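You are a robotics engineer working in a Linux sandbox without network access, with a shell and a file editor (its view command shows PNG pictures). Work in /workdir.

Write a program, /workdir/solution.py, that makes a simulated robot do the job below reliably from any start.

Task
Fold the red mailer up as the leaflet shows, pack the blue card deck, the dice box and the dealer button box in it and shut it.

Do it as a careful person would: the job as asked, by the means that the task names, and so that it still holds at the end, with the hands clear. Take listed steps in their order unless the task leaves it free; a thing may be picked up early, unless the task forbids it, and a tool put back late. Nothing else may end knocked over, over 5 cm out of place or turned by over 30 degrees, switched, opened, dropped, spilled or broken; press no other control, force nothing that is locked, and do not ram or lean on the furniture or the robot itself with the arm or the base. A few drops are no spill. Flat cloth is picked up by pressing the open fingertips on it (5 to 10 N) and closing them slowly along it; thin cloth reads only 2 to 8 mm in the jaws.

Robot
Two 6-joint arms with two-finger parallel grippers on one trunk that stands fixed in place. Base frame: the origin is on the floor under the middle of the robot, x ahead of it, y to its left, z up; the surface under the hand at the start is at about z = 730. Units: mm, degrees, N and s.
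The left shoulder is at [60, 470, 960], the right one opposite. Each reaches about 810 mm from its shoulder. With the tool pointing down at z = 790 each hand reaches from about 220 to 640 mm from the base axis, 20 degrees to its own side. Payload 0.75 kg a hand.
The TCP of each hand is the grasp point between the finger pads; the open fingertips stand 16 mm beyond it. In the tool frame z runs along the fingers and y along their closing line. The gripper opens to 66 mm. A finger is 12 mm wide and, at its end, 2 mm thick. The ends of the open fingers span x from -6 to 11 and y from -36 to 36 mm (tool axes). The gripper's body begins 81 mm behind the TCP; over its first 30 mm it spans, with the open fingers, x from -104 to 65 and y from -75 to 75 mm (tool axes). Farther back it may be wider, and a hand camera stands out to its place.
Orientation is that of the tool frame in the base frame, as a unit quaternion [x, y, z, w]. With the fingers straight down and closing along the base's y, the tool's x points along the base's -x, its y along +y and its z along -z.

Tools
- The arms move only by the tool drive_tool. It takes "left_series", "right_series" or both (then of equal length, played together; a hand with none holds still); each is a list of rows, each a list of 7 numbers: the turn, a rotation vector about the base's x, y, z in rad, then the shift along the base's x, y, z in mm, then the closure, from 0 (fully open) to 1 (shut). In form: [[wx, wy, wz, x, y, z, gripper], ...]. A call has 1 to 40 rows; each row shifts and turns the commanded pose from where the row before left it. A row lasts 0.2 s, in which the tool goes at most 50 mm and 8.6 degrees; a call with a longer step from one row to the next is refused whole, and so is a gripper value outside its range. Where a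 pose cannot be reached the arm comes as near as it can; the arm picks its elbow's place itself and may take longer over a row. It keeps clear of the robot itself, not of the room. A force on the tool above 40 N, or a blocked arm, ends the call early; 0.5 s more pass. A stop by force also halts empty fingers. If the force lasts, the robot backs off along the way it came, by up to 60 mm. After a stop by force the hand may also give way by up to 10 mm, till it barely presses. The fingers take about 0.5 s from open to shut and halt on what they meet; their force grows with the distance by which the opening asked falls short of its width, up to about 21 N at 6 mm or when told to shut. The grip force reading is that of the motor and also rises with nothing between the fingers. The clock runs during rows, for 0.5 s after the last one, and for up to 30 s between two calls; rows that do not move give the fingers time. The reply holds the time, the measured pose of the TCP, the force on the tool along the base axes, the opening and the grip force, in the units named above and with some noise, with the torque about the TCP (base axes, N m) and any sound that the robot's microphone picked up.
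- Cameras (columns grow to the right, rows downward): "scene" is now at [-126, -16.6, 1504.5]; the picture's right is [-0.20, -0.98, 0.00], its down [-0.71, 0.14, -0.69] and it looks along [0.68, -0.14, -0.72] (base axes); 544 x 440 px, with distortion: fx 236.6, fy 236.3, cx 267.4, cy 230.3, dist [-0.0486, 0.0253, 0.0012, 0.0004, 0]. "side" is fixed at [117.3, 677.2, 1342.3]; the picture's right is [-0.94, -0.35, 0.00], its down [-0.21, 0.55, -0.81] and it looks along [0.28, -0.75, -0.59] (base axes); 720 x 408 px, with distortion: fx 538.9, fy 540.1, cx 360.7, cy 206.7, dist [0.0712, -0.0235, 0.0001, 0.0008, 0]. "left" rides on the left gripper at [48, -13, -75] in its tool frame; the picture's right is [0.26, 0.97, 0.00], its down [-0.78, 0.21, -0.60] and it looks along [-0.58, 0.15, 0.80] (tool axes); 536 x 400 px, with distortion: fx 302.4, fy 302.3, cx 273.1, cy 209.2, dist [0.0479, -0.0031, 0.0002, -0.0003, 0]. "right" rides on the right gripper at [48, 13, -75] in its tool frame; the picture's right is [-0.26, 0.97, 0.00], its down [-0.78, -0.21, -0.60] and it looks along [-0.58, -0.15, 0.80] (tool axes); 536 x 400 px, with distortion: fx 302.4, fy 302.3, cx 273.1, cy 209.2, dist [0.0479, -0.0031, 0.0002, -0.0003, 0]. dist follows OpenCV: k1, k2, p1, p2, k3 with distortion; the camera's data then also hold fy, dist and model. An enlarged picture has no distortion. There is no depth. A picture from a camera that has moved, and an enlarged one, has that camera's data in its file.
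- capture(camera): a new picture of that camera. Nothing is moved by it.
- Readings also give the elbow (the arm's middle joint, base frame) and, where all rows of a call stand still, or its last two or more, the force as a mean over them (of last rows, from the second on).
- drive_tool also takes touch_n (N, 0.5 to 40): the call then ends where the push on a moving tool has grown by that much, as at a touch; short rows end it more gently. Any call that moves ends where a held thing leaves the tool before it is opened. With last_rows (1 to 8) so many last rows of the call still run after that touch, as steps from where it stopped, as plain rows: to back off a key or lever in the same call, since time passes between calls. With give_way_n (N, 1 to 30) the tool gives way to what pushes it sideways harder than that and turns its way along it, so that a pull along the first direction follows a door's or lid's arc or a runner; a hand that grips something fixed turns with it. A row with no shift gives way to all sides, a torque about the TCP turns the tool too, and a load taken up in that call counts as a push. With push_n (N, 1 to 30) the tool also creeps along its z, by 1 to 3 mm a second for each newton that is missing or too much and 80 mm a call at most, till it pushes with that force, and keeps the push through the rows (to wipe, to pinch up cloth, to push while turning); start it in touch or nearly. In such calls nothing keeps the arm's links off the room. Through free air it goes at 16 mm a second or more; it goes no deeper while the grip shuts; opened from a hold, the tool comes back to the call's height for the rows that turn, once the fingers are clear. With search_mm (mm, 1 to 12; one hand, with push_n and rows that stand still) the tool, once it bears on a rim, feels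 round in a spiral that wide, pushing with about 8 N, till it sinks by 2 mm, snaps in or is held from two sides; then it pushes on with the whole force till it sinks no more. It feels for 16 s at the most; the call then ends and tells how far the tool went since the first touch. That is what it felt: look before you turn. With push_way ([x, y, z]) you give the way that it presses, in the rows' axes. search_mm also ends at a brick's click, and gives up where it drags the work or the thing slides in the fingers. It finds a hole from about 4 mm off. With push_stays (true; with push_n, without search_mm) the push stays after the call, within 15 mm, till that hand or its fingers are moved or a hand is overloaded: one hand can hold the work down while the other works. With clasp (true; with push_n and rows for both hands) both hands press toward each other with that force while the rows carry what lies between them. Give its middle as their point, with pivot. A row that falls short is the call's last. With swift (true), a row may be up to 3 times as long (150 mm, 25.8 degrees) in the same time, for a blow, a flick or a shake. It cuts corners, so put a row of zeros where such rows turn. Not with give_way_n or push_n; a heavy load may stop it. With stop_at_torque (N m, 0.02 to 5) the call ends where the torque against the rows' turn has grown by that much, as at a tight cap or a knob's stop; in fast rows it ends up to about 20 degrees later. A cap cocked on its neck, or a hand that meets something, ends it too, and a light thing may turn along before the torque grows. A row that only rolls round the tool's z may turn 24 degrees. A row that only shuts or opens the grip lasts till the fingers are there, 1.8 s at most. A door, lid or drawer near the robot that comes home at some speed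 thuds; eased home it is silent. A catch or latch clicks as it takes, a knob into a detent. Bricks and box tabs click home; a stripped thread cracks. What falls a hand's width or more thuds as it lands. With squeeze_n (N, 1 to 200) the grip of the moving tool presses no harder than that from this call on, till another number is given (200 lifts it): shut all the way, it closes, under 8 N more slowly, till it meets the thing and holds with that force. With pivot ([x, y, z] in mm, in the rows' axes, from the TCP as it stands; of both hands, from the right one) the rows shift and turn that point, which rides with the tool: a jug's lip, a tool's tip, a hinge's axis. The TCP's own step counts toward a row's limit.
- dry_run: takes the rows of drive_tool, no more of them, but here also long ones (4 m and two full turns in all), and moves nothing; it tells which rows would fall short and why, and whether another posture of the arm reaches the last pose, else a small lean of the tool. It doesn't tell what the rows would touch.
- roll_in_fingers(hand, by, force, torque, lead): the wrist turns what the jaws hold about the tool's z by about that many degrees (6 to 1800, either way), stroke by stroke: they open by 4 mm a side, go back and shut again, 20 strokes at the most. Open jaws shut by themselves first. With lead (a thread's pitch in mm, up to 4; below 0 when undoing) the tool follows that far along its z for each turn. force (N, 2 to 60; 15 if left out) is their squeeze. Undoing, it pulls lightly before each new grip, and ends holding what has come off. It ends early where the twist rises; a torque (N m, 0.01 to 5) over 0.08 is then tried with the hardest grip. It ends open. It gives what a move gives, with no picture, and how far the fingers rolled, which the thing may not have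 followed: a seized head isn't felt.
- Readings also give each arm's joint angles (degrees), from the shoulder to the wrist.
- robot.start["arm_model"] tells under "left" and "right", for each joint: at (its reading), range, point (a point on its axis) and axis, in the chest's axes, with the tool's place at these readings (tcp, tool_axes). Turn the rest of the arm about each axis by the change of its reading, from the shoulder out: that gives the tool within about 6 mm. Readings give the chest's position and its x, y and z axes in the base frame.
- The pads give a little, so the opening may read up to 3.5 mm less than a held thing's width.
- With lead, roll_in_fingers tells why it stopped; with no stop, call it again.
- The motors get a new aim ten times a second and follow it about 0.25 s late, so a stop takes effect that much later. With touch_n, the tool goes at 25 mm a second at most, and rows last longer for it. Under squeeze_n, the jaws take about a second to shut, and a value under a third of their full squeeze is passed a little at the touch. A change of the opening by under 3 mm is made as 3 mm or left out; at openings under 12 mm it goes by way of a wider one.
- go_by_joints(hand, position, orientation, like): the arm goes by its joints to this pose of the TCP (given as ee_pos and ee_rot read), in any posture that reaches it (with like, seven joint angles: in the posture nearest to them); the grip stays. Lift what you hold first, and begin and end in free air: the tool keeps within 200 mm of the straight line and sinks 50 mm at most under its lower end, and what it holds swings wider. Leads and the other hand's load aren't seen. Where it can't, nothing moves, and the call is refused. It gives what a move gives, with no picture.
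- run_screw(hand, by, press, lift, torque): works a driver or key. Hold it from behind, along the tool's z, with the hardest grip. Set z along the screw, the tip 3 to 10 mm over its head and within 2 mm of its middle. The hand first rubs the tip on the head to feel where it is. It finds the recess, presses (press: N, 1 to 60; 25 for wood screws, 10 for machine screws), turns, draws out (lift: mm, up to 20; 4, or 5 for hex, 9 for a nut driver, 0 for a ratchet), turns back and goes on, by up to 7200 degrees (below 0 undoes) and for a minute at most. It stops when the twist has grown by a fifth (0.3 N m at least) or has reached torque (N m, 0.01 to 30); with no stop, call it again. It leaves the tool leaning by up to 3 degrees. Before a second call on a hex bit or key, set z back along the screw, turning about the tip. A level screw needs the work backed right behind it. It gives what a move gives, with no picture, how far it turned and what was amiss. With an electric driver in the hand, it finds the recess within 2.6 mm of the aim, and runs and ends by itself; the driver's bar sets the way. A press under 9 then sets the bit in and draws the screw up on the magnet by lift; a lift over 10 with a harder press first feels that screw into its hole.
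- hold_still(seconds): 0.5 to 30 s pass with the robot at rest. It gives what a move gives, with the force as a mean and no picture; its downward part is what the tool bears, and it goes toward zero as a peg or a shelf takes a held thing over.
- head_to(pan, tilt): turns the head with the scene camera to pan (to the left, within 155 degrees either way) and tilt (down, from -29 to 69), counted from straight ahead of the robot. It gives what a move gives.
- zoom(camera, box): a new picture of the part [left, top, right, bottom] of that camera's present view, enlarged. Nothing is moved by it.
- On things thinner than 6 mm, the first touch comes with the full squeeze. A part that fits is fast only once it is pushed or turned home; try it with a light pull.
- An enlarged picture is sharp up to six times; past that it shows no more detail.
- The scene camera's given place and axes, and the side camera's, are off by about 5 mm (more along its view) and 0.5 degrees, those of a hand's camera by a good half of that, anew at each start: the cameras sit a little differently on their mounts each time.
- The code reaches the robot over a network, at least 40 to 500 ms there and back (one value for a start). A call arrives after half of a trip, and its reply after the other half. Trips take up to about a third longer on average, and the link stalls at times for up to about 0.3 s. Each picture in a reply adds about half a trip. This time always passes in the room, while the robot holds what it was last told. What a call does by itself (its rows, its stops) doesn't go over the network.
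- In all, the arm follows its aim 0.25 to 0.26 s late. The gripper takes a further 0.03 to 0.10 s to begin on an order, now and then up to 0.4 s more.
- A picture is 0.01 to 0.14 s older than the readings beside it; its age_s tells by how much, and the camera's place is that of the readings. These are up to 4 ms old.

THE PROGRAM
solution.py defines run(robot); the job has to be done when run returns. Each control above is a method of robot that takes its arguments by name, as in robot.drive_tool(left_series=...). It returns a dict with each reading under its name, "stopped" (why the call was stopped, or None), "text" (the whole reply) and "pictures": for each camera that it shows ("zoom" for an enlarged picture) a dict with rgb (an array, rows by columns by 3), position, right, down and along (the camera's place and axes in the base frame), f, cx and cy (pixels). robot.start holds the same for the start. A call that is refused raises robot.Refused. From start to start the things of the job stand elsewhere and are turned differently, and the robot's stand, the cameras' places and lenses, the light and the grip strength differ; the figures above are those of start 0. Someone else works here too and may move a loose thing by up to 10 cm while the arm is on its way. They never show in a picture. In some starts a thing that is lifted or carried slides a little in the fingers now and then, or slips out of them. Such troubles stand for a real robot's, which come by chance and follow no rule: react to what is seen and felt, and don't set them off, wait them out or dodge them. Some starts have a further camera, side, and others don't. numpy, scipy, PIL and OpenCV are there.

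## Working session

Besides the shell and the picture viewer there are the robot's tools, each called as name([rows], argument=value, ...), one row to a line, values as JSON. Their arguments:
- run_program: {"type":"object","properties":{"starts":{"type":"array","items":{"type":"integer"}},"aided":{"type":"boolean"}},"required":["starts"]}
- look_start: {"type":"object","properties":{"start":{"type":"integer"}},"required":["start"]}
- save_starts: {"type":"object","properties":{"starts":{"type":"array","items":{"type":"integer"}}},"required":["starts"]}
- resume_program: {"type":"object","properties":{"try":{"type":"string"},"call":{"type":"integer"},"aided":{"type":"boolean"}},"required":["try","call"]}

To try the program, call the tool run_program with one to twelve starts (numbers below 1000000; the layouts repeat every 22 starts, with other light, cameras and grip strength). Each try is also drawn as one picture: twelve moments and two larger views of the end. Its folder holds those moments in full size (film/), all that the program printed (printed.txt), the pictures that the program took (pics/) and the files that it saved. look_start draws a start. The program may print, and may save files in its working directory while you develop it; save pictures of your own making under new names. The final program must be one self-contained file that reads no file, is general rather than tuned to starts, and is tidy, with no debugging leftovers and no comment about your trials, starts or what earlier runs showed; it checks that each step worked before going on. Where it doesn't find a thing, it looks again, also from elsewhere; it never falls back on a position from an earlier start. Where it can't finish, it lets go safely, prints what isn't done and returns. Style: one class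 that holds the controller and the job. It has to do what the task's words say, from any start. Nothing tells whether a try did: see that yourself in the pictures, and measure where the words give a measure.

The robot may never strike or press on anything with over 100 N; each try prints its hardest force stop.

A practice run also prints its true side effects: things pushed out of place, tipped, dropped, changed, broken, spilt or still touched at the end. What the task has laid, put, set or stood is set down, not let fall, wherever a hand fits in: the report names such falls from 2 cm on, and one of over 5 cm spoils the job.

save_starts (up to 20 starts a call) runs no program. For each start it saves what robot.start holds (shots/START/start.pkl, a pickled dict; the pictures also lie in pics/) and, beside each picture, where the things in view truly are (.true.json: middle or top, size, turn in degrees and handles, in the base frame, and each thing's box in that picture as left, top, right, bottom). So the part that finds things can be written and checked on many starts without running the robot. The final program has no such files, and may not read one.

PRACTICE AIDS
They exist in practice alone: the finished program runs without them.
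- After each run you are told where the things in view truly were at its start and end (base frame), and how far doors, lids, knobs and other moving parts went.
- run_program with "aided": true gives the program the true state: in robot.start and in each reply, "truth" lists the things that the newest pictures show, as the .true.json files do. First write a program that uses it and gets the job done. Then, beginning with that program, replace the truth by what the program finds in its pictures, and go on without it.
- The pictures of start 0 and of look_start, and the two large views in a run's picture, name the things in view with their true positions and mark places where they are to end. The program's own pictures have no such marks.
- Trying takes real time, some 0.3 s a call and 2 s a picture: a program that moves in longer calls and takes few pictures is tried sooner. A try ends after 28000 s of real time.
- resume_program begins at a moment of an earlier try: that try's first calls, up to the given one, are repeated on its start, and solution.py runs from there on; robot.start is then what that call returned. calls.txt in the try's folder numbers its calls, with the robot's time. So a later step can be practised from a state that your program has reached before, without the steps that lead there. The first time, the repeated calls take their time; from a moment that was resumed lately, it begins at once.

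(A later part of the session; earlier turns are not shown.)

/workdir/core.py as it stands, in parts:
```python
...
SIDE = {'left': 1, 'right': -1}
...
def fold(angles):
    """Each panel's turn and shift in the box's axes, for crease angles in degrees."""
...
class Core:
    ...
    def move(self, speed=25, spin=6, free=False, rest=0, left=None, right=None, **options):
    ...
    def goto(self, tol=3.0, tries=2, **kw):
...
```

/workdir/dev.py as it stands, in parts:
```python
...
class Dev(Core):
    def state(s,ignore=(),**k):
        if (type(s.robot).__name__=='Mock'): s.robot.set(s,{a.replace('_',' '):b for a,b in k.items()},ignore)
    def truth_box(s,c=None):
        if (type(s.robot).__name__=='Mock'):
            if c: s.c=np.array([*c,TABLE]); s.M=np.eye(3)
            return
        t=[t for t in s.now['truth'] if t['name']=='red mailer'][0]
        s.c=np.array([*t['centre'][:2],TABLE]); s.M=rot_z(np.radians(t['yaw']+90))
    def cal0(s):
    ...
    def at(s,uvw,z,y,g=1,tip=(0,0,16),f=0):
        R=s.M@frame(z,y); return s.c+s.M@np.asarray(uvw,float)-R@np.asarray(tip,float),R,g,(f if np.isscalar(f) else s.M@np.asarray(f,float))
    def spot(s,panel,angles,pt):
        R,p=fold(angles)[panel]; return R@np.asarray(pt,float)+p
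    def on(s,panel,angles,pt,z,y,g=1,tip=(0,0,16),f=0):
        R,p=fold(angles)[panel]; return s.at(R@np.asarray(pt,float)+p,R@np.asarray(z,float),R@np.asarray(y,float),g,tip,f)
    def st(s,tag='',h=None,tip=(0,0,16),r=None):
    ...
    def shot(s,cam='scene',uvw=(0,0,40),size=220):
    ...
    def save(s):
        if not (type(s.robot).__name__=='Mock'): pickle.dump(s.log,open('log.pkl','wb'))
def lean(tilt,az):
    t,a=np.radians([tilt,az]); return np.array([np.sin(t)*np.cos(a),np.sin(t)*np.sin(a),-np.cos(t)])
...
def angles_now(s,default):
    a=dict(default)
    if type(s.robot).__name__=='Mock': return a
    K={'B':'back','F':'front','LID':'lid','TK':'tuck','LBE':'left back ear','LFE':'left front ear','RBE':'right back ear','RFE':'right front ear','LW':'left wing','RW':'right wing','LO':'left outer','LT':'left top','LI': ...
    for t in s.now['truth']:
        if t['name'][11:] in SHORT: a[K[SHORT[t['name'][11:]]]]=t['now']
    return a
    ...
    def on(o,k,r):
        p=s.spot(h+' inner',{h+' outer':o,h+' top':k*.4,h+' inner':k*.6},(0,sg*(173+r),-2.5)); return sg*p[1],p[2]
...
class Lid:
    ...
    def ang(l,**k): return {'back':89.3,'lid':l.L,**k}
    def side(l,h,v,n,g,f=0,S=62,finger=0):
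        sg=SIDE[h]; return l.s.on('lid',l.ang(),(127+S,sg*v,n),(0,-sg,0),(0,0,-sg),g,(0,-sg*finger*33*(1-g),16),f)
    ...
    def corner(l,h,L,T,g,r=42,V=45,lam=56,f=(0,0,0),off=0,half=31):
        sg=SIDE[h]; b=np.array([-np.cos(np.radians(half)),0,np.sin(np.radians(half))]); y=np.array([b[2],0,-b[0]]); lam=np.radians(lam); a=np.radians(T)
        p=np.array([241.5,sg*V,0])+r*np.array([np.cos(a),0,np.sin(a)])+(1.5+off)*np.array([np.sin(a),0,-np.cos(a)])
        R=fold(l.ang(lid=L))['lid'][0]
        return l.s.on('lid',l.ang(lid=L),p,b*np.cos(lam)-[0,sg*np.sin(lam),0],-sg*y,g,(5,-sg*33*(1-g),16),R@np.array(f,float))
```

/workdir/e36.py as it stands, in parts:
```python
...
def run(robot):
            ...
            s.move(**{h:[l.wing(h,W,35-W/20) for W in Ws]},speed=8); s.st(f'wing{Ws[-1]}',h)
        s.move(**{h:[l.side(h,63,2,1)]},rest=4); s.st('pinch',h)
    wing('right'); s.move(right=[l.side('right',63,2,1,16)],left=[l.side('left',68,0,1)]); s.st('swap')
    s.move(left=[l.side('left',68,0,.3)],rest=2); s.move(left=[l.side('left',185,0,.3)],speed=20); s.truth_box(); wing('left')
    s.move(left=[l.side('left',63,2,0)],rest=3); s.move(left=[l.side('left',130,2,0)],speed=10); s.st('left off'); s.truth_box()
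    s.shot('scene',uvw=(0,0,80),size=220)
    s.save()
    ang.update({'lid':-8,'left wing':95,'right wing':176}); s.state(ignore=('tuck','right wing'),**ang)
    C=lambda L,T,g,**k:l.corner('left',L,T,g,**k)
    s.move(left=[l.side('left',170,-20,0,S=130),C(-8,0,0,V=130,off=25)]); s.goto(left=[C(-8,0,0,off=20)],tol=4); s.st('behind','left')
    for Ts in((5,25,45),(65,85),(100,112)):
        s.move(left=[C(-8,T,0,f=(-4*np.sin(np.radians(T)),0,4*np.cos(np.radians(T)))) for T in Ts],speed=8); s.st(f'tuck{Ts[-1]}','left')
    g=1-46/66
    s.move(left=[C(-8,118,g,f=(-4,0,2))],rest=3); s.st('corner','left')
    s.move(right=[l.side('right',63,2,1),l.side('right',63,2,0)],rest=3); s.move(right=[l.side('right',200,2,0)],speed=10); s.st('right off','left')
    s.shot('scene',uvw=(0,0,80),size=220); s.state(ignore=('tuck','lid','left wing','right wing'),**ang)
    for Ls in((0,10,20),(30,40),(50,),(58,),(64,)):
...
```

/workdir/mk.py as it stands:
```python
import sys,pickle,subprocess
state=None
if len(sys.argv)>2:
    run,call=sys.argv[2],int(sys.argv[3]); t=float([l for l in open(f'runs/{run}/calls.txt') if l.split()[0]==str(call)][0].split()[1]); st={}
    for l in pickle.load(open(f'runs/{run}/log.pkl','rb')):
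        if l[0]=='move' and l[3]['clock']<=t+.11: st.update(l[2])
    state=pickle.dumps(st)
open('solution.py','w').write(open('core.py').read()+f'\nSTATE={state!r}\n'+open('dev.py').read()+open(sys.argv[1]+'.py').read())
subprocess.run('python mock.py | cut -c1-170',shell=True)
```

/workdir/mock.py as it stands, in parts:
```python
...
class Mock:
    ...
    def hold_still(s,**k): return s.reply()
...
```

```bash
cd /workdir; sed -i "s/C=lambda L,T,g,\*\*k:l.corner('left',L,T,g,\*\*k)/C=lambda L,T,g,**k:l.corner('left',L,T,g,lam=np.interp(L,[-8,40,65],[48,12,5]),**k)/" e36.py; python mk.py e36 044_start0 312 | tail -12
```

```text
left off   l[17,45,108,105,82,-145] r[28,48,99,114,75,-142] 
behind     l[26,61,30,59,93,-45] r[28,48,99,114,75,-142] l:bend=19
tuck45     l[28,46,60,60,83,-57] r[28,48,99,114,75,-142] l:bend=25
tuck85     l[29,45,67,61,79,-61] r[28,48,99,114,75,-142] 
tuck112    l[29,46,68,61,78,-64] r[28,48,99,114,75,-142] 
corner     l[30,45,71,61,77,-64] r[28,48,99,114,75,-142] l:fP-lid=-1
right off  l[30,45,71,61,77,-64] r[9,44,111,99,86,-147] r:fP-lid=1 r:fM-lid=-1
lid20      l[42,32,81,32,60,-60] r[9,44,111,99,86,-147] 
lid40      l[55,28,88,0,49,-37] r[9,44,111,99,86,-147] 
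lid50      l[60,27,94,-16,43,-21] r[9,44,111,99,86,-147] 
lid58      l[64,28,97,-32,41,-5] r[9,44,111,99,86,-147] 
lid64      l[67,30,99,-44,41,7] r[9,44,111,99,86,-147] 
```

resume_program(try="044_start0", call=312, aided=true)

```text
start 0: the program ran to its end; ended at 805 s after 36 calls; force stops 0; side effects: mo box lid is still touched; picture: runs/045_start0/film.png
truly, at the start (base frame, mm): red mailer middle [312.0, -46.0, 731.0], turned -83.0 degrees; blue card deck middle [551.0, 270.0, 739.0], turned -101.0 degrees; red mailer inside top [316.0, -45.0, 733.0], turned -83.0 degrees; dice box middle [527.0, -207.0, 739.0], turned 27.0 degrees; dealer button box middle [532.0, -305.0, 738.0], turned 78.0 degrees; red mailer left back ear middle [388.0, 86.0, 731.0], turned to 0.0 degrees (shut 90.0, open 0.0); red mailer left outer wall middle [295.0, 86.0, 731.0], turned to -0.0 degrees (shut 90.0, open 0.0); red mailer left wall top middle [291.0, 123.0, 731.0], turned to 0.0 degrees (shut 90.0, open 0.0); red mailer left inner wall middle [286.0, 159.0, 731.0], turned to 0.0 degrees (shut 90.0, open 0.0); red mailer back wall middle [404.0, -34.0, 731.0], turned to -0.0 degrees (shut 90.0, open 0.0); red mailer left front ear middle [206.0, 63.0, 731.0], turned to -0.0 degrees (shut 90.0, open 0.0); red mailer left lid wing middle [481.0, 89.0, 731.0], turned to 0.0 degrees (shut 90.0, open 0.0); red mailer right inner wall middle [338.0, -251.0, 731.0], turned to 0.0 degrees (shut 90.0, open 0.0); red mailer right wall top middle [333.0, -214.0, 731.0], turned to 0.0 degrees (shut 90.0, open 0.0); red mailer right back ear middle [418.0, -154.0, 731.0], turned to 0.0 degrees (shut 90.0, open 0.0); red mailer right outer wall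 middle [329.0, -177.0, 731.0], turned to -0.0 degrees (shut 90.0, open 0.0)
truly, at the end (base frame, mm): red mailer middle [275.0, -18.0, 731.0], turned -71.0 degrees; blue card deck middle [264.0, 7.0, 742.0], turned -71.0 degrees; red mailer inside top [278.0, -17.0, 733.0], turned -71.0 degrees; dice box middle [287.0, -60.0, 742.0], turned 19.0 degrees; red mailer lid middle [279.0, -17.0, 823.0], turned to 65.1 degrees (shut 90.0, open 0.0); red mailer left lid wing middle [244.0, 90.0, 826.0], turned to -8.5 degrees (shut 90.0, open 0.0); red mailer left wall top middle [244.0, 72.0, 799.0], turned to 94.7 degrees (shut 90.0, open 0.0); red mailer back wall middle [330.0, 0.0, 766.0], turned to 91.1 degrees (shut 90.0, open 0.0); red mailer left inner wall middle [245.0, 69.0, 765.0], turned to 85.6 degrees (shut 90.0, open 0.0); red mailer left outer wall middle [243.0, 75.0, 766.0], turned to 89.6 degrees (shut 90.0, open 0.0); red mailer left front ear middle [213.0, 61.0, 764.0], turned to 89.5 degrees (shut 90.0, open 0.0); red mailer tuck flap middle [202.0, -43.0, 853.0], turned to 9.0 degrees (shut 90.0, open 0.0); red mailer front wall middle [219.0, -38.0, 765.0], turned to 89.5 degrees (shut 90.0, open 0.0); red mailer right lid wing middle [317.0, -122.0, 828.0], turned to -12.1 degrees (shut 90.0, open 0.0); red mailer right inner wall middle [304.0, -105.0, 766.0], turned to 88.3 degrees (shut 90.0, open 0.0); red mailer right outer wall middle [307.0, -112.0, 766.0], turned to 89.6 degrees (shut 90.0, open 0.0)
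truly, parts that move: red mailer left back ear turns from 90 (shut) to 0 (open) degrees: 0 at the start, 0 to 0 on the way, 0 at the end; red mailer left outer wall turns from 90 (shut) to 0 (open) degrees: -0 at the start, -0 to 89.6 on the way, 89.6 at the end; red mailer left wall top turns from 90 (shut) to 0 (open) degrees: 0 at the start, 0 to 94.7 on the way, 94.7 at the end; red mailer left inner wall turns from 90 (shut) to 0 (open) degrees: 0 at the start, 0 to 85.7 on the way, 85.6 at the end; red mailer back wall turns from 90 (shut) to 0 (open) degrees: -0 at the start, -0 to 91.1 on the way, 91.1 at the end; red mailer left front ear turns from 90 (shut) to 0 (open) degrees: -0 at the start, -0 to 89.5 on the way, 89.5 at the end; red mailer left lid wing turns from 90 (shut) to 0 (open) degrees: 0 at the start, -8.5 to 3.6 on the way, -8.5 at the end; red mailer right inner wall turns from 90 (shut) to 0 (open) degrees: 0 at the start, 0 to 96.6 on the way, 88.3 at the end
t=768 box [331.0, 6.0, 731.0] 7 tilt 0 l:[ 89.   66.6 127. ] F[-7.4  3.6  4.5] w66  B=90.6 LI=85.6 LID=-10.5 LT=93.8 LW=1.5 RFE=89.5 RI=95.8 RO=89.6 RT=83.6 RW=9.4 TK=5.7 
pinch      t=770 box [331.0, 6.0, 731.0] 7 tilt 0 l:[ 67.8  64.1 129.1] F[ 6.8 -1.8 -7.3] w0  B=90.6 LI=85.6 LID=-10.7 LT=93.8 LW=1.5 RFE=89.5 RI=95.8 RO=89.6 RT=83.6 RW=9.5 TK=5.7 
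left off   t=774 box [325.0, 5.0, 731.0] 10 tilt 0  B=90.6 LID=-10.3 LO=89.6 LT=93.8 LW=1.5 RFE=89.5 RI=95.8 RO=89.6 RT=83.6 RW=9.4 TK=5.7 
behind     t=782 box [324.0, 5.0, 731.0] 10 tilt 0 l:[129.8  44.2 202.3] F[-9.2  7.5  0.4] w65  B=90.6 F=89.5 LID=-10.5 LT=93.7 LW=1.5 RFE=89.5 RI=95.8 RO=89.6 RT=83.6 RW=9.8 TK=5.7 
tuck45     t=784 box [317.0, 5.0, 731.0] 13 tilt 0 l:[ 77.4  41.5 194.4] F[10.3 -7.2 -2.3] w65  B=91.1 F=89.5 LID=-1.5 LT=93.7 LW=1.4 RFE=89.5 RI=95.8 RO=89.6 RT=83.6 RW=9.1 TK=8.1 
tuck85     t=786 box [312.0, 6.0, 731.0] 16 tilt 0 l:[ 67.2  44.8 170.2] F[ 1.8 -0.1  3.4] w65  B=91.1 LI=85.6 LID=1.8 LT=93.7 LW=1.4 RFE=89.5 RI=95.8 RO=89.6 RT=83.6 RW=9.0 TK=8.1 
tuck112    t=787 box [309.0, 6.0, 731.0] 17 tilt 0 l:[ 68.3  44.5 148.9] F[0.3 1.3 3.7] w65  B=91.1 LI=85.6 LID=0.7 LT=93.7 LW=1.4 RFE=89.5 RI=95.8 RO=89.6 RT=83.6 RW=9.0 TK=8.1 
corner     t=789 box [298.0, 1.0, 732.0] 19 tilt 0 l:[ 51.8  41.5 148.6] F[ 9.1 -7.  -5.2] w46  B=91.1 LI=85.6 LID=-2.3 LT=93.7 LW=1.3 RFE=89.5 RI=95.8 RO=89.6 RT=83.6 RW=9.0 TK=8.1 
right off  t=795 box [278.0, 1.0, 731.0] 9 tilt 0 l:[ 50.1  41.7 149.5] F[ 6.2 -5.9 -3.7] w46  B=91.1 LFE=89.5 LI=85.7 LID=-6.2 LO=89.6 LT=93.7 LW=1.3 RO=89.6 RT=83.6 RW=9.1 TK=8.1 
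lid20      t=798 box [264.0, -7.0, 731.0] 15 tilt 0 l:[ 15.7  42.9 141. ] F[ 3.  -3.5 -1.1] w46  B=91.1 LFE=89.5 LI=85.7 LID=5.3 LO=89.6 LT=93.7 LW=1.3 RO=89.6 RT=83.6 RW=9.1 TK=9.0 
lid40      t=800 box [274.0, -18.0, 731.0] 19 tilt 0 l:[ -4.2  42.9 117.9] F[-1.5  9.2  1.7] w46  B=91.1 F=89.5 LFE=89.5 LI=85.7 LID=30.4 LO=89.6 LT=93.7 LW=1.2 RT=83.6 RW=7.9 TK=11.7 
lid50      t=802 box [275.0, -18.0, 731.0] 19 tilt 0 l:[ -8.1  41.8 109.2] F[ 1.6 -1.   5.8] w46  B=91.1 F=89.5 LFE=89.5 LI=85.7 LID=42.3 LO=89.6 LT=93.7 LW=1.2 RT=87.7 RW=2.2 TK=11.4 
lid58      t=803 box [275.0, -18.0, 731.0] 19 tilt 0 l:[ -9.2  41.6 102.2] F[1.9 1.4 9.6] w45  B=91.1 F=89.5 LFE=89.5 LI=85.7 LID=52.5 LO=89.6 LT=93.7 RT=91.0 RW=-2.7 TK=9.1 
lid64      t=804 box [275.0, -18.0, 731.0] 19 tilt 0 l:[-12.   41.1  96.4] F[-0.7  8.8 10.7] w45  B=91.1 F=89.5 LFE=89.5 LI=85.6 LID=64.4 LO=89.6 LT=94.7 LW=-7.7 RT=92.0 RW=-11.5 TK=9.0
```

```bash
cd /workdir; head -14 runs/045_start0/printed.txt | cut -c1-220
```

```text
around     t=740 box [367.0, 8.0, 731.0] 1 tilt 0 l:[ 70.8  69.4 130.3] F[-7.   4.2  5.2] w66  B=89.4 LFE=89.5 LI=85.5 LID=-13.7 LO=89.6 LT=93.8 LW=0.1 RO=89.6 RT=83.6 RW=-1.1 TK=5.6 
held       t=744 box [366.0, 8.0, 731.0] 2 tilt 0 l:[ 68.3  69.4 130.1] F[-1.2  2.6 11.5] w2  B=90.0 LFE=89.5 LI=85.6 LID=-10.1 LO=89.6 LT=93.8 LW=0.1 RO=89.6 RT=83.6 RW=-1.1 TK=5.7 
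wing60     t=748 box [361.0, 11.0, 732.0] -1 tilt 0 r:[  83.4 -117.8  126.9] F[10.3 -1.4 -8.6] w64  B=90.2 LI=85.6 LID=-10.2 LO=89.6 LT=93.8 LW=0.1 RI=95.8 RO=89.6 RT=83.6 RW=21.3 TK=5.7 
wing120    t=750 box [356.0, 15.0, 732.0] -5 tilt 0 r:[ 85.  -89.1 129.8] F[ -7.8 -11.2   6.1] w64  B=90.2 LFE=89.5 LI=85.6 LID=-10.3 LO=89.6 LT=93.8 LW=0.9 RI=95.8 RT=83.6 RW=19.5 TK=5.7 
wing155    t=752 box [364.0, 17.0, 733.0] -1 tilt 1 r:[102.3 -83.6 129.5] F[ -8.7 -14.1   7.3] w64  B=89.7 LFE=89.5 LI=85.6 LID=-10.2 LO=89.6 LT=93.8 LW=0.9 RI=95.8 RT=83.6 RW=24.2 TK=5.7 
pinch      t=754 box [363.0, 17.0, 731.0] -2 tilt 0 r:[ 70.9 -69.9 126. ] F[ 7.   1.1 -8.6] w0  B=89.6 LI=85.6 LID=-10.4 LO=89.6 LT=93.8 LW=0.9 RI=95.8 RO=89.6 RT=83.6 RW=21.9 TK=5.7 
swap       t=756 box [361.0, 14.0, 732.0] -2 tilt 0  B=90.5 LI=85.6 LID=-9.4 LO=89.6 LT=93.8 LW=0.9 RI=95.8 RO=89.6 RT=83.6 RW=14.9 TK=5.7 
wing60     t=764 box [337.0, 8.0, 731.0] 5 tilt 0 l:[ 77.8 109.8 127. ] F[ 8.7 -1.  -8.6] w66  B=90.5 LID=-10.7 LO=89.6 LT=93.8 LW=3.6 RFE=89.5 RI=95.8 RO=89.6 RT=83.6 RW=9.1 TK=5.7 
wing120    t=766 box [331.0, 6.0, 731.0] 7 tilt 0 l:[ 76.9  77.6 128.8] F[-6.7  4.4  5. ] w66  B=90.6 LI=85.6 LID=-10.5 LT=93.8 LW=1.7 RFE=89.5 RI=95.8 RO=89.6 RT=83.6 RW=9.3 TK=5.7 
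wing155    t=768 box [331.0, 6.0, 731.0] 7 tilt 0 l:[ 89.   66.6 127. ] F[-7.4  3.6  4.5] w66  B=90.6 LI=85.6 LID=-10.5 LT=93.8 LW=1.5 RFE=89.5 RI=95.8 RO=89.6 RT=83.6 RW=9.4 TK=5.7 
pinch      t=770 box [331.0, 6.0, 731.0] 7 tilt 0 l:[ 67.8  64.1 129.1] F[ 6.8 -1.8 -7.3] w0  B=90.6 LI=85.6 LID=-10.7 LT=93.8 LW=1.5 RFE=89.5 RI=95.8 RO=89.6 RT=83.6 RW=9.5 TK=5.7 
left off   t=774 box [325.0, 5.0, 731.0] 10 tilt 0  B=90.6 LID=-10.3 LO=89.6 LT=93.8 LW=1.5 RFE=89.5 RI=95.8 RO=89.6 RT=83.6 RW=9.4 TK=5.7 
behind     t=782 box [324.0, 5.0, 731.0] 10 tilt 0 l:[129.8  44.2 202.3] F[-9.2  7.5  0.4] w65  B=90.6 F=89.5 LID=-10.5 LT=93.7 LW=1.5 RFE=89.5 RI=95.8 RO=89.6 RT=83.6 RW=9.8 TK=5.7 
tuck45     t=784 box [317.0, 5.0, 731.0] 13 tilt 0 l:[ 77.4  41.5 194.4] F[10.3 -7.2 -2.3] w65  B=91.1 F=89.5 LID=-1.5 LT=93.7 LW=1.4 RFE=89.5 RI=95.8 RO=89.6 RT=83.6 RW=9.1 TK=8.1 
```

```bash
cd /workdir
cat >> dev.py <<'EOF'
def front_hold(s,h,f=20,v=0):
    sg=SIDE[h]; o=(lean(22,-90*sg),(-sg,0,0)); A=lambda w,g,f=0,u=-58.8,dv=0:s.at((u,v+sg*dv,w),*o,g=g,f=f)
    s.goto(**{h:[A(110,.55,u=-70,dv=200),A(100,.55)]}); s.move(**{h:[A(42,.55)]},speed=12); s.move(**{h:[A(42,1)]},rest=3); s.move(**{h:[A(41,1,f)]}); s.st('hold',h)
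    def off():
        s.move(**{h:[A(42,1),A(42,.55)]},rest=2); s.move(**{h:[A(100,.55),A(110,.55,u=-70,dv=220)]},speed=20)
    return off
EOF
cat > e37.py <<'EOF'
BOX={'front':89,'back':89,'lid':-13,'tuck':5,'left front ear':90,'right front ear':90,'left back ear':90,'right back ear':90,'right outer':90,'right top':90,'right inner':90,'left outer':90,'left top':90,'left inner':90}
def run(robot):
    s=Dev(robot); s.cal0(); s.truth_box((367,8)); MOCK=type(robot).__name__=='Mock'; l=Lid(s,-13); ang=dict(BOX)
    if MOCK: s.move(left=[s.at((-6,270,130),lean(18,0),(0,1,0))],right=[s.at((-6,-270,130),lean(18,0),(0,1,0))]); s.st('pre')
    s.state(ignore=('front',),**ang)
    def wing(h):
        sg=SIDE[h]; l.L=angles_now(s,{'lid':-10})['lid']; L0=l.L
        s.goto(**{h:[l.side(h,200,-22,0,finger=1,S=50),l.side(h,130,-20,0,finger=1,S=46)]},tol=4)
        for Ws in((0,20,40,60),(80,100,120),(140,155)):
            path=[]
            for W in Ws:
                l.L=np.interp(W,[0,20,60,100,150],[L0,L0+7,L0+5,L0,L0-6]); a=np.radians(W); r=np.interp(W,[0,90,155],[43,38,30])
                path.append(l.side(h,87+r*np.cos(a)+2.5*np.sin(a),r*np.sin(a)-2.5*np.cos(a),0,finger=1,S=np.interp(W,[0,100],[46,55])))
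            s.move(**{h:path},speed=8); s.st(f'wing{Ws[-1]}',h)
        l.L=L0; s.move(**{h:[l.side(h,63,2,1,S=55)]},rest=4); s.st('pinch',h)
        s.move(**{h:[l.side(h,63,2,0,S=55)]},rest=3); s.move(**{h:[l.side(h,200,2,0,S=55)]},speed=12); s.st('off')
    off=front_hold(s,'left'); s.truth_box(); h='right'; sg=-1
    K=lambda L,T,v,g:s.on('tuck',l.ang(lid=L,tuck=T),(241.5+40,sg*v,0),(0,-sg,0),(0,0,-sg),g)
    s.goto(right=[K(-13,5,190,.2),K(-13,5,110,.2)],tol=4); s.move(right=[K(-13,5,45,.2)],speed=15); s.state(ignore=('front','tuck'),**ang); s.move(right=[K(-13,5,45,1)],rest=3); s.st('tuck',h)
    for Ts in((20,40,60),(80,100),(118,)):
        s.move(right=[K(-10,T,45,1) for T in Ts],speed=8,rest=1); s.st(f'tuck{Ts[-1]}',h)
    s.move(right=[K(-10,T,45,1) for T in(100,80,62)],speed=10); s.move(right=[K(-10,62,45,.5)],rest=2); s.move(right=[K(-10,62,200,.5)],speed=15); s.st('tuck off'); s.truth_box()
    ang.update(tuck=60,lid=-10); s.state(ignore=('front','right wing','lid'),**ang)
    wing('right'); ang['right wing']=93; s.state(ignore=('front',),**ang); off(); s.truth_box()
    s.move(right=[s.at((-70,-240,130),lean(40,90),(1,0,0),.55)]); off=front_hold(s,'right'); s.truth_box(); s.move(left=[l.side('left',230,20,0)]); s.state(ignore=('front','left wing','lid'),**ang)
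    wing('left'); ang['left wing']=93; s.state(ignore=('front',),**ang); off(); s.st('done')
    s.shot('scene',uvw=(0,0,80),size=220)
    s.save()
EOF
python mk.py e37 044_start0 312
```

```text
pre        l[39,2,127,-19,38,53] r[42,4,125,-19,39,55] 
hold       l[57,36,94,22,33,130] r[42,4,125,-19,39,55] 
tuck       l[57,36,94,22,33,130] r[29,39,94,110,70,-128] r:cam-right wing=1
tuck60     l[57,36,94,22,33,130] r[31,36,104,115,70,167] r:cam-right wing=-1 r:lim6=4 r:rail-right wing=-1 r:d405-right wing=3
tuck100    l[57,36,94,22,33,130] r[32,39,105,117,72,122] r:cam-right wing=-1 r:rail-right wing=2
tuck118    l[57,36,94,22,33,130] r[32,41,105,117,73,103] r:rail-right wing=-1 r:cam-right wing=4 r:fP-right wing=4
tuck off   l[57,36,94,22,33,130] r[10,30,118,98,85,161] r:rail-right wing=-1 r:fP-right wing=6 r:cam-right wing=-1
wing60     l[57,36,94,22,33,130] r[22,48,104,110,80,-148] 
wing120    l[57,36,94,22,33,130] r[27,50,98,113,76,-138] 
wing155    l[57,36,94,22,33,130] r[27,53,92,112,75,-131] 
pinch      l[57,36,94,22,33,130] r[28,50,99,114,76,-141] 
off        l[57,36,94,22,33,130] r[9,46,110,99,86,-145] 
hold       l[34,3,132,32,36,99] r[58,38,90,21,34,133] 
wing60     l[20,47,106,108,81,-149] r[58,38,90,21,34,133] 
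wing120    l[25,49,100,111,78,-139] r[58,38,90,21,34,133] 
wing155    l[25,52,94,111,76,-132] r[58,38,90,21,34,133] 
pinch      l[26,49,101,113,77,-141] r[58,38,90,21,34,133] 
off        l[7,45,111,96,87,-145] r[58,38,90,21,34,133] 
done       l[7,45,111,96,87,-145] r[37,5,131,31,35,102] 
```

```bash
cd /workdir; sed -i 's/(241.5+40,sg\*v,0),(0,-sg,0),(0,0,-sg),g)/(241.5+40,sg*v,0),(0,-sg,0),(0,0,sg),g)/; s/,45,/,61,/g' e37.py; python mk.py e37 044_start0 312 | head -9
```

```text
pre        l[39,2,127,-19,38,53] r[42,4,125,-19,39,55] 
hold       l[57,36,94,22,33,130] r[42,4,125,-19,39,55] 
tuck       l[57,36,94,22,33,130] r[27,38,96,109,71,51] 
tuck60     l[57,36,94,22,33,130] r[29,35,106,114,72,-14] 
tuck100    l[57,36,94,22,33,130] r[30,38,107,115,74,-58] 
tuck118    l[57,36,94,22,33,130] r[30,40,107,116,74,-78] r:fM-right wing=4
tuck off   l[57,36,94,22,33,130] r[10,30,118,98,85,-19] r:fM-right wing=6
wing60     l[57,36,94,22,33,130] r[22,48,104,110,80,-148] 
wing120    l[57,36,94,22,33,130] r[27,50,98,113,76,-138] 
```

resume_program(try="044_start0", call=312, aided=true)

```text
start 0: the program ran to its end; ended at 850 s after 43 calls; force stops 0; side effects: none; picture: runs/046_start0/film.png
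truly, at the start (base frame, mm): red mailer middle [312.0, -46.0, 731.0], turned -83.0 degrees; blue card deck middle [551.0, 270.0, 739.0], turned -101.0 degrees; red mailer inside top [316.0, -45.0, 733.0], turned -83.0 degrees; dice box middle [527.0, -207.0, 739.0], turned 27.0 degrees; dealer button box middle [532.0, -305.0, 738.0], turned 78.0 degrees; red mailer left back ear middle [388.0, 86.0, 731.0], turned to 0.0 degrees (shut 90.0, open 0.0); red mailer left outer wall middle [295.0, 86.0, 731.0], turned to -0.0 degrees (shut 90.0, open 0.0); red mailer left wall top middle [291.0, 123.0, 731.0], turned to 0.0 degrees (shut 90.0, open 0.0); red mailer left inner wall middle [286.0, 159.0, 731.0], turned to 0.0 degrees (shut 90.0, open 0.0); red mailer back wall middle [404.0, -34.0, 731.0], turned to -0.0 degrees (shut 90.0, open 0.0); red mailer left front ear middle [206.0, 63.0, 731.0], turned to -0.0 degrees (shut 90.0, open 0.0); red mailer left lid wing middle [481.0, 89.0, 731.0], turned to 0.0 degrees (shut 90.0, open 0.0); red mailer right inner wall middle [338.0, -251.0, 731.0], turned to 0.0 degrees (shut 90.0, open 0.0); red mailer right wall top middle [333.0, -214.0, 731.0], turned to 0.0 degrees (shut 90.0, open 0.0); red mailer right back ear middle [418.0, -154.0, 731.0], turned to 0.0 degrees (shut 90.0, open 0.0); red mailer right outer wall middle [329.0, -177.0, 731.0], turned to -0.0 degrees (shut 90.0, open 0.0)
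truly, at the end (base frame, mm): red mailer middle [369.0, 7.0, 731.0], turned -88.0 degrees; blue card deck middle [365.0, 34.0, 742.0], turned -88.0 degrees; red mailer inside top [373.0, 8.0, 733.0], turned -88.0 degrees; dice box middle [369.0, -32.0, 742.0], turned 2.0 degrees; dealer button box middle [366.0, 36.0, 759.0], turned 92.0 degrees; red mailer left lid wing middle [413.0, 94.0, 861.0], turned to 94.3 degrees (shut 90.0, open 0.0); red mailer left wall top middle [366.0, 103.0, 799.0], turned to 93.5 degrees (shut 90.0, open 0.0); red mailer right wall top middle [372.0, -88.0, 800.0], turned to 83.6 degrees (shut 90.0, open 0.0); red mailer right front ear middle [339.0, -89.0, 764.0], turned to 89.5 degrees (shut 90.0, open 0.0); red mailer left outer wall middle [366.0, 106.0, 766.0], turned to 89.6 degrees (shut 90.0, open 0.0); red mailer right outer wall middle [372.0, -91.0, 766.0], turned to 89.6 degrees (shut 90.0, open 0.0); red mailer left inner wall middle [366.0, 99.0, 766.0], turned to 85.9 degrees (shut 90.0, open 0.0); red mailer right inner wall middle [372.0, -84.0, 767.0], turned to 95.7 degrees (shut 90.0, open 0.0); red mailer right lid wing middle [419.0, -77.0, 861.0], turned to 93.3 degrees (shut 90.0, open 0.0); red mailer left front ear middle [333.0, 101.0, 764.0], turned to 89.5 degrees (shut 90.0, open 0.0); red mailer lid middle [440.0, 10.0, 855.0], turned to -13.7 degrees (shut 90.0, open 0.0)
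truly, parts that move: red mailer left back ear turns from 90 (shut) to 0 (open) degrees: 0 at the start, 0 to 0 on the way, 0 at the end; red mailer left outer wall turns from 90 (shut) to 0 (open) degrees: -0 at the start, -0 to 89.6 on the way, 89.6 at the end; red mailer left wall top turns from 90 (shut) to 0 (open) degrees: 0 at the start, 0 to 93.8 on the way, 93.5 at the end; red mailer left inner wall turns from 90 (shut) to 0 (open) degrees: 0 at the start, 0 to 85.9 on the way, 85.9 at the end; red mailer back wall turns from 90 (shut) to 0 (open) degrees: -0 at the start, -0 to 91.1 on the way, 90.5 at the end; red mailer left front ear turns from 90 (shut) to 0 (open) degrees: -0 at the start, -0 to 89.5 on the way, 89.5 at the end; red mailer left lid wing turns from 90 (shut) to 0 (open) degrees: 0 at the start, 0 to 172 on the way, 94.3 at the end; red mailer right inner wall turns from 90 (shut) to 0 (open) degrees: 0 at the start, 0 to 95.8 on the way, 95.7 at the end
ID=-11.0 LO=89.6 LT=93.8 RFE=89.5 RI=95.8 RT=83.6 RW=-1.0 TK=99.9 
tuck118    t=758 box [368.0, 7.0, 731.0] 2 tilt 0 r:[ 43.8 -61.2 170. ] F[-8.8 -5.4  4.8] w2  F=89.6 LFE=89.5 LI=85.6 LID=-11.6 LO=89.6 LT=93.8 RFE=89.5 RI=95.8 RT=83.6 RW=-2.9 TK=118.3 
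tuck off   t=766 box [368.0, 7.0, 732.0] 2 tilt 0  B=89.8 F=89.6 LFE=89.5 LI=85.6 LO=89.6 LT=93.8 RFE=89.5 RI=95.8 RO=89.6 RT=83.6 RW=-1.4 
wing60     t=775 box [368.0, 7.0, 734.0] 2 tilt 2 r:[  73.  -118.9  118.1] F[ 9.3 -1.6 -8.5] w66  B=91.1 F=91.0 LFE=89.5 LI=85.6 LO=89.6 LT=93.7 RFE=89.5 RI=95.8 RO=89.6 RT=83.6 RW=36.2 
wing120    t=777 box [368.0, 7.0, 732.0] 2 tilt 1 r:[ 76.9 -77.8 121.5] F[-8.8 -6.4  5.2] w66  F=90.3 LFE=89.5 LI=85.6 LID=-16.3 LO=89.6 LT=93.7 RFE=89.5 RI=95.8 RO=89.6 RT=83.6 RW=114.0 
wing155    t=778 box [368.0, 8.0, 731.0] 2 tilt 0 r:[ 93.9 -63.6 116.9] F[-8.7 -6.   5.2] w66  F=89.7 LFE=89.5 LI=85.6 LID=-20.2 LO=89.6 LT=93.7 RFE=89.5 RI=95.8 RT=83.6 RW=145.7 TK=61.5 
pinch      t=780 box [368.0, 7.0, 732.0] 1 tilt 1 r:[ 65.  -60.3 122.4] F[ 8.4  5.8 -8.3] w6  F=90.0 LFE=89.5 LI=85.7 LID=-12.0 LT=93.7 RFE=89.5 RI=95.8 RO=89.6 RT=83.6 RW=172.0 TK=61.0 
off        t=786 box [368.0, 7.0, 732.0] 1 tilt 0  B=90.3 F=89.6 LFE=89.5 LI=85.7 LO=89.6 LT=93.7 RFE=89.5 RI=95.7 RO=89.6 RT=83.6 RW=93.3 
hold       t=811 box [369.0, 7.0, 731.0] 2 tilt 0 r:[-58.5   1.   41.3] F[-5.7 -7.2 22.3] w2  B=90.3 F=90.1 LFE=89.5 LI=85.8 LID=-14.0 LO=89.6 LT=93.6 RFE=89.5 RI=95.7 RO=89.6 RT=83.6 
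wing60     t=830 box [369.0, 7.0, 733.0] 2 tilt 2 l:[ 70.1 114.2 122.9] F[ 7.7  0.7 -8.4] w66  B=91.1 F=91.1 LFE=89.5 LI=85.8 LO=89.6 LT=93.6 LW=48.0 RFE=89.5 RI=95.7 RO=89.6 RT=83.6 
wing120    t=832 box [369.0, 7.0, 732.0] 2 tilt 0 l:[ 75.2  76.2 125.3] F[-7.4  7.   4.2] w66  F=90.3 LFE=89.5 LI=85.8 LID=-15.6 LT=93.6 LW=115.1 RFE=89.5 RI=95.7 RO=89.6 RT=83.6 TK=61.0 
wing155    t=834 box [369.0, 7.0, 731.0] 2 tilt 0 l:[ 92.1  62.6 122.2] F[-7.1  4.9  5. ] w66  F=90.3 LFE=89.5 LI=85.8 LID=-19.9 LT=93.6 LW=141.6 RFE=89.5 RI=95.7 RO=89.6 RT=83.6 TK=61.0 
pinch      t=836 box [369.0, 7.0, 733.0] 2 tilt 1 l:[ 66.2  60.8 127.1] F[ 8.9 -4.4 -8.2] w6  F=90.6 LFE=89.5 LI=85.8 LID=-12.5 LT=93.6 LW=172.0 RFE=89.5 RI=95.7 RO=89.6 RT=83.6 TK=60.7 
off        t=842 box [369.0, 7.0, 732.0] 2 tilt 0  B=90.5 F=90.2 LFE=89.5 LI=85.9 LO=89.6 LT=93.5 LW=94.3 RFE=89.5 RI=95.7 RO=89.6 RT=83.6 
done       t=848 box [369.0, 7.0, 731.0] 2 tilt 0  LFE=89.5 LI=85.9 LID=-13.7 LO=89.6 LT=93.5 LW=94.3 RFE=89.5 RI=95.7 RO=89.6 RT=83.6 RW=93.3
```

```bash
cd /workdir; tail -1 runs/046_start0/calls.txt
cat > e38.py <<'EOF'
BOX={'front':89,'back':89,'lid':-13,'tuck':61,'left wing':93,'right wing':93,'left front ear':90,'right front ear':90,'left back ear':90,'right back ear':90,'right outer':90,'right top':90,'right inner':90,'left outer':90,'left top':90,'left inner':90}
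def run(robot):
    s=Dev(robot); s.cal0(); s.truth_box((369,7)); MOCK=type(robot).__name__=='Mock'; l=Lid(s,-13); ang=dict(BOX)
    if MOCK: s.move(left=[l.side('left',200,2,0)],right=[s.at((-70,-220,110),lean(22,90),(1,0,0))]); s.st('pre')
    s.state(**ang)
    C=lambda L,T,g,V=22,**k:l.corner('left',L,T,g,V=V,lam=np.interp(L,[-8,40,65],[52,12,5]),**k)
    s.move(left=[l.side('left',200,0,0,S=150),C(-12,61,0,V=110,off=25)],right=[s.at((-70,-280,130),lean(22,90),(1,0,0))]); s.goto(left=[C(-12,61,0,off=15)],tol=3); s.st('behind','left'); s.state(ignore=('tuck','lid'),**ang)
    for Ts in((65,85),(100,114)):
        s.move(left=[C(-10,T,0,f=(-T/25*np.sin(np.radians(T)),0,T/25*np.cos(np.radians(T)))) for T in Ts],speed=8); s.st(f'tuck{Ts[-1]}','left')
    g=1-46/66
    s.move(left=[C(-10,118,g,f=(-4,0,2))],rest=3); s.st('corner','left')
    s.shot('scene',uvw=(0,0,80),size=220); s.state(ignore=('tuck','lid','left wing','right wing'),**ang)
    for Ls in((0,10),(20,30),(40,),(50,),(58,),(64,)):
        s.move(left=[C(L,118,g,f=(-3,0,2)) for L in Ls],speed=7); s.st(f'lid{Ls[-1]}','left'); print(angles_now(s,{}).get('lid'),angles_now(s,{}).get('tuck'))
    s.shot('scene',uvw=(0,0,80),size=220)
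    s.save()
EOF
python mk.py e38 046_start0 355
```

```text
355 849.2 s zoom
pre        l[7,45,109,96,87,-141] r[36,5,130,31,35,102] 
behind     l[29,51,53,64,83,-52] r[26,-3,135,30,42,94] 
tuck85     l[30,48,64,65,78,-60] r[26,-3,135,30,42,94] 
tuck114    l[31,49,65,66,76,-63] r[26,-3,135,30,42,94] 
corner     l[31,48,68,66,76,-63] r[26,-3,135,30,42,94] l:fP-left wing=6
lid10      l[38,39,74,46,66,-64] r[26,-3,135,30,42,94] 
None None
lid30      l[49,32,80,18,54,-49] r[26,-3,135,30,42,94] 
None None
lid40      l[56,32,82,0,52,-35] r[26,-3,135,30,42,94] 
None None
lid50      l[61,31,88,-16,46,-21] r[26,-3,135,30,42,94] 
None None
lid58      l[65,32,91,-30,43,-7] r[26,-3,135,30,42,94] 
None None
lid64      l[68,33,92,-41,44,5] r[26,-3,135,30,42,94] 
None None
```

resume_program(try="046_start0", call=355, aided=true)

```text
start 0: the program ran to its end; ended at 875 s after 16 calls; force stops 0; side effects: mo box lid is still touched; mo box flap is still touched; picture: runs/047_start0/film.png
truly, at the start (base frame, mm): red mailer middle [312.0, -46.0, 731.0], turned -83.0 degrees; blue card deck middle [551.0, 270.0, 739.0], turned -101.0 degrees; red mailer inside top [316.0, -45.0, 733.0], turned -83.0 degrees; dice box middle [527.0, -207.0, 739.0], turned 27.0 degrees; dealer button box middle [532.0, -305.0, 738.0], turned 78.0 degrees; red mailer left back ear middle [388.0, 86.0, 731.0], turned to 0.0 degrees (shut 90.0, open 0.0); red mailer left outer wall middle [295.0, 86.0, 731.0], turned to -0.0 degrees (shut 90.0, open 0.0); red mailer left wall top middle [291.0, 123.0, 731.0], turned to 0.0 degrees (shut 90.0, open 0.0); red mailer left inner wall middle [286.0, 159.0, 731.0], turned to 0.0 degrees (shut 90.0, open 0.0); red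 mailer back wall middle [404.0, -34.0, 731.0], turned to -0.0 degrees (shut 90.0, open 0.0); red mailer left front ear middle [206.0, 63.0, 731.0], turned to -0.0 degrees (shut 90.0, open 0.0); red mailer left lid wing middle [481.0, 89.0, 731.0], turned to 0.0 degrees (shut 90.0, open 0.0); red mailer right inner wall middle [338.0, -251.0, 731.0], turned to 0.0 degrees (shut 90.0, open 0.0); red mailer right wall top middle [333.0, -214.0, 731.0], turned to 0.0 degrees (shut 90.0, open 0.0); red mailer right back ear middle [418.0, -154.0, 731.0], turned to 0.0 degrees (shut 90.0, open 0.0); red mailer right outer wall middle [329.0, -177.0, 731.0], turned to -0.0 degrees (shut 90.0, open 0.0)
truly, at the end (base frame, mm): red mailer middle [393.0, 7.0, 731.0], turned -92.0 degrees; blue card deck middle [388.0, 35.0, 742.0], turned -91.0 degrees; dice box middle [389.0, -33.0, 742.0], turned -2.0 degrees; dealer button box middle [390.0, 37.0, 759.0], turned 88.0 degrees; red mailer tuck flap middle [328.0, 9.0, 813.0], turned to 80.3 degrees (shut 90.0, open 0.0); red mailer lid middle [397.0, 7.0, 820.0], turned to 68.5 degrees (shut 90.0, open 0.0); red mailer front wall middle [334.0, 9.0, 765.0], turned to 90.2 degrees (shut 90.0, open 0.0); red mailer left lid wing middle [390.0, 93.0, 796.0], turned to 94.1 degrees (shut 90.0, open 0.0); red mailer left wall top middle [396.0, 102.0, 799.0], turned to 93.4 degrees (shut 90.0, open 0.0); red mailer left inner wall middle [396.0, 99.0, 766.0], turned to 86.0 degrees (shut 90.0, open 0.0); red mailer right lid wing middle [386.0, -78.0, 796.0], turned to 93.2 degrees (shut 90.0, open 0.0); red mailer left outer wall middle [396.0, 106.0, 766.0], turned to 89.6 degrees (shut 90.0, open 0.0); red mailer right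 wall top middle [391.0, -88.0, 800.0], turned to 83.6 degrees (shut 90.0, open 0.0); red mailer right front ear middle [358.0, -87.0, 764.0], turned to 89.5 degrees (shut 90.0, open 0.0); red mailer back wall middle [451.0, 6.0, 766.0], turned to 91.1 degrees (shut 90.0, open 0.0); red mailer right inner wall middle [391.0, -84.0, 767.0], turned to 95.7 degrees (shut 90.0, open 0.0)
truly, parts that move: red mailer left back ear turns from 90 (shut) to 0 (open) degrees: 0 at the start, 0 to 0 on the way, 0 at the end; red mailer left outer wall turns from 90 (shut) to 0 (open) degrees: -0 at the start, -0 to 89.6 on the way, 89.6 at the end; red mailer left wall top turns from 90 (shut) to 0 (open) degrees: 0 at the start, 0 to 93.8 on the way, 93.4 at the end; red mailer left inner wall turns from 90 (shut) to 0 (open) degrees: 0 at the start, 0 to 86 on the way, 86 at the end; red mailer back wall turns from 90 (shut) to 0 (open) degrees: -0 at the start, -0 to 91.1 on the way, 91.1 at the end; red mailer left front ear turns from 90 (shut) to 0 (open) degrees: -0 at the start, -0 to 89.5 on the way, 89.5 at the end; red mailer left lid wing turns from 90 (shut) to 0 (open) degrees: 0 at the start, 0 to 172 on the way, 94.1 at the end; red mailer right inner wall turns from 90 (shut) to 0 (open) degrees: 0 at the start, 0 to 95.8 on the way, 95.7 at the end
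behind     t=858 box [369.0, 7.0, 731.0] 2 tilt 0 l:[ 90.9  20.  197.7] F[15.4 -9.2 -3.3] w65  B=90.5 LFE=89.5 LI=85.9 LID=-13.7 LO=89.6 LT=93.5 LW=94.3 RFE=89.5 RT=83.6 RW=93.3 TK=60.7 
tuck85     t=860 box [369.0, 7.0, 731.0] 2 tilt 0 l:[ 68.7  19.5 174.7] F[13.8 -7.7 -2.5] w66  B=91.0 F=90.2 LFE=89.5 LI=85.9 LID=-1.7 LO=89.6 LT=93.5 LW=94.2 RT=83.6 RW=93.3 TK=69.8 
tuck114    t=862 box [369.0, 7.0, 731.0] 2 tilt 0 l:[ 67.9  19.2 165. ] F[-5.6  4.8 11.9] w66  B=91.1 F=90.2 LFE=89.5 LI=85.9 LID=4.5 LO=89.6 LT=93.5 LW=94.2 RT=83.6 RW=93.3 TK=88.9 
corner     t=863 box [370.0, 6.0, 731.0] 2 tilt 0 l:[ 57.8  16.9 170.1] F[ 8.4 -3.6  5.2] w47  B=90.6 F=90.2 LFE=89.5 LI=85.9 LID=7.3 LO=89.6 LT=93.4 LW=94.2 RT=83.6 RW=93.2 TK=93.6 
lid10      t=866 box [370.0, 6.0, 731.0] 2 tilt 0 l:[ 21.2  13.6 161.3] F[ 5.7 -5.   5.2] w47  B=90.7 F=90.2 LFE=89.5 LI=85.9 LID=27.7 LO=89.6 LT=93.4 LW=94.1 RT=83.6 RW=93.2 TK=92.8 
27.7 92.8
lid30      t=868 box [387.0, 7.0, 731.0] 0 tilt 0 l:[ -4.6  14.4 134.1] F[ 6.8 -9.   0.2] w46  B=91.1 F=90.2 LFE=89.5 LI=85.9 LID=47.1 LO=89.6 LT=93.4 LW=94.1 RT=83.6 RW=93.2 TK=79.4 
47.1 79.4
lid40      t=870 box [387.0, 7.0, 731.0] -1 tilt 0 l:[-11.9  15.6 124.4] F[-0.1 -1.9  6.4] w46  B=91.1 F=90.2 LFE=89.5 LI=85.9 LID=53.3 LO=89.6 LT=93.4 LW=94.1 RT=83.6 RW=93.2 TK=79.9 
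53.3 79.9
lid50      t=872 box [388.0, 7.0, 731.0] -1 tilt 0 l:[-19.1  16.9 110.5] F[  4.7 -10.8   0.2] w46  B=91.1 F=90.2 LFE=89.5 LI=86.0 LID=60.6 LO=89.6 LT=93.4 LW=94.1 RT=83.6 RW=93.2 TK=80.1 
60.6 80.1
lid58      t=873 box [393.0, 7.0, 731.0] -2 tilt 0 l:[-21.7  19.2  99.8] F[ 0.5 -0.6  4.5] w46  B=91.1 F=90.2 LFE=89.5 LI=86.0 LID=63.8 LO=89.6 LT=93.4 LW=94.1 RT=83.6 RW=93.2 TK=79.4 
63.8 79.4
lid64      t=874 box [393.0, 7.0, 731.0] -2 tilt 0 l:[-24.1  18.9  90.6] F[ 0.5 -1.   3.8] w46  F=90.2 LFE=89.5 LI=86.0 LID=68.4 LO=89.6 LT=93.4 LW=94.1 RFE=89.5 RT=83.6 RW=93.2 TK=80.3 
68.4 80.3
```

```bash
cd /workdir; tail -12 runs/046_start0/calls.txt
cat > e39.py <<'EOF'
BOX={'front':89,'back':89,'lid':-13,'tuck':61,'left wing':93,'right wing':93,'left front ear':90,'right front ear':90,'left back ear':90,'right back ear':90,'right outer':90,'right top':90,'right inner':90,'left outer':90,'left top':90,'left inner':90}
def run(robot):
    s=Dev(robot); s.cal0(); s.truth_box((369,7)); MOCK=type(robot).__name__=='Mock'; l=Lid(s,-13); ang=dict(BOX)
    o=(lean(22,90),(1,0,0)); H=lambda w,g,f=0,u=-58.8,v=0:s.at((u,v,w),*o,g=g,f=f)
    if MOCK: s.move(left=[l.side('left',63,2,0,S=55)],right=[H(41,1)]); s.st('pre')
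    s.state(ignore=('front','lid','left wing','tuck'),**ang)
    def A(L,g=1,f=0,v=58,n=2,finger=0):
        l.L=L; return l.side('left',v,n,g,f,S=74,finger=finger)
    def rep(tag):
        a=angles_now(s,{}); s.st(tag,['left','right']); print('   ',a.get('lid'),a.get('tuck'),a.get('left wing'),a.get('right wing'))
    s.move(left=[A(-13,0)],speed=8); s.move(left=[A(-13)],rest=4); s.move(left=[A(-10,1,6)]); rep('pinched')
    s.move(right=[H(42,1),H(42,.55)],rest=2); s.move(right=[H(100,.55),s.at((-150,-30,130),lean(45,20),(0,1,0))],speed=20); s.truth_box()
    s.move(left=[A(L,1,5) for L in(0,13,26,39,50)],speed=7,spin=4); rep('lid50'); s.truth_box()
    def B(L,T,r=38,off=0,f=0):
        R=fold(l.ang(lid=L,tuck=T))['tuck'][0]
        return s.at(s.spot('tuck',l.ang(lid=L,tuck=T),(241.5+r,22,-2.5-off)),lean(48,15),(0,1,0),1,f=R[:,2]*f)
    s.goto(right=[B(50,61,off=18)],tol=2.5)
    for Ts in((65,80,95),(107,118)):
        s.move(right=[B(50,T,f=T/22) for T in Ts],speed=6,rest=1); rep(f'tuck{Ts[-1]}')
    for L,T in((56,118),(62,117),(67,112)):
        s.move(left=[A(L,1,5)],right=[B(L,T,f=5)],speed=4,rest=1); rep(f'lid{L}')
    s.shot('scene',uvw=(0,0,80),size=200)
    s.move(right=[B(67,112,r=30,off=25)],speed=8); rep('B off')
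    def P(L,off=0,f=0): return s.at(s.spot('lid',l.ang(lid=L),(127+98,0,-2.5-off)),lean(8,60),(0,1,0),1,f=f)
    s.move(right=[B(67,112,r=-30,off=30),P(67,25)],speed=15); s.move(right=[P(67,0,2)],speed=5); rep('on top')
    s.move(left=[A(67),A(67,.75,n=3,finger=0)],rest=2); s.move(left=[A(67,.75,v=170,n=0)],speed=10); rep('A off')
    for L,f in((74,4),(81,5),(87,5),(90,8),(90,15)):
        s.move(right=[P(L,0,f)],speed=4,rest=1); rep(f'press{L}')
    s.move(right=[P(90,0),P(90,10),P(90,60)],speed=8); rep('end'); s.now=robot.hold_still(seconds=5); s.move(right=[s.at((-50,-250,150),lean(8,60),(0,1,0))]); s.shot('scene',uvw=(0,0,60),size=200); rep('end')
    s.save()
EOF
python mk.py e39 046_start0 350
```

```text
344 826.1 s drive_tool
345 827.5 s drive_tool
346 830.4 s drive_tool
347 832.5 s drive_tool
348 834.1 s drive_tool
349 836.1 s drive_tool
350 838.7 s drive_tool
351 842.0 s drive_tool
352 844.5 s drive_tool
353 848.4 s drive_tool
354 848.7 s capture
355 849.2 s zoom
pre        l[26,49,99,113,77,-138] r[58,38,90,21,34,132] 
pinched    l[26,47,100,113,76,-139] r[58,38,90,21,34,132] 
    None None None None
lid50      l[31,46,113,120,79,149] r[88,23,109,-62,48,126] l:lim6=-3
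    None None None None
tuck95     l[31,46,113,120,79,149] r[77,36,90,-63,48,115] 
    None None None None
tuck118    l[31,46,113,120,79,149] r[76,38,89,-64,46,115] 
    None None None None
lid56      l[32,47,114,120,80,142] r[76,39,89,-65,46,117] 
    None None None None
lid62      l[32,48,114,121,80,135] r[76,40,89,-66,46,118] l:fM-left outer=6 l:fM-left top=7
    None None None None
lid67      l[32,49,114,121,81,129] r[77,41,90,-67,46,120] l:rail-table=18 l:fM-left outer=2 l:fM-left top=2 l:fM-left inner=5
    None None None None
B off      l[32,49,114,121,81,129] r[80,39,91,-66,48,121] r:cam-plate=0
    None None None None
on top     l[32,49,114,121,81,129] r[60,40,69,0,63,59] r:cam-plate=9
    None None None None
A off      l[14,46,124,104,87,124] r[60,40,69,0,63,59] l:rail-table=17 l:fM-left outer=-1 l:fM-left top=-1 l:fM-left inner=0
    None None None None
press74    l[14,46,124,104,87,124] r[60,40,70,0,61,60] 
    None None None None
press81    l[14,46,124,104,87,124] r[60,41,71,0,60,60] 
    None None None None
press87    l[14,46,124,104,87,124] r[60,42,72,0,58,60] 
    None None None None
press90    l[14,46,124,104,87,124] r[60,42,72,0,57,60] 
    None None None None
press90    l[14,46,124,104,87,124] r[60,42,72,0,57,60] 
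    None None None None
end        l[14,46,124,104,87,124] r[60,38,69,0,66,60] 
    None None None None
end        l[14,46,124,104,87,124] r[39,1,122,4,49,37] 
    None None None None
```

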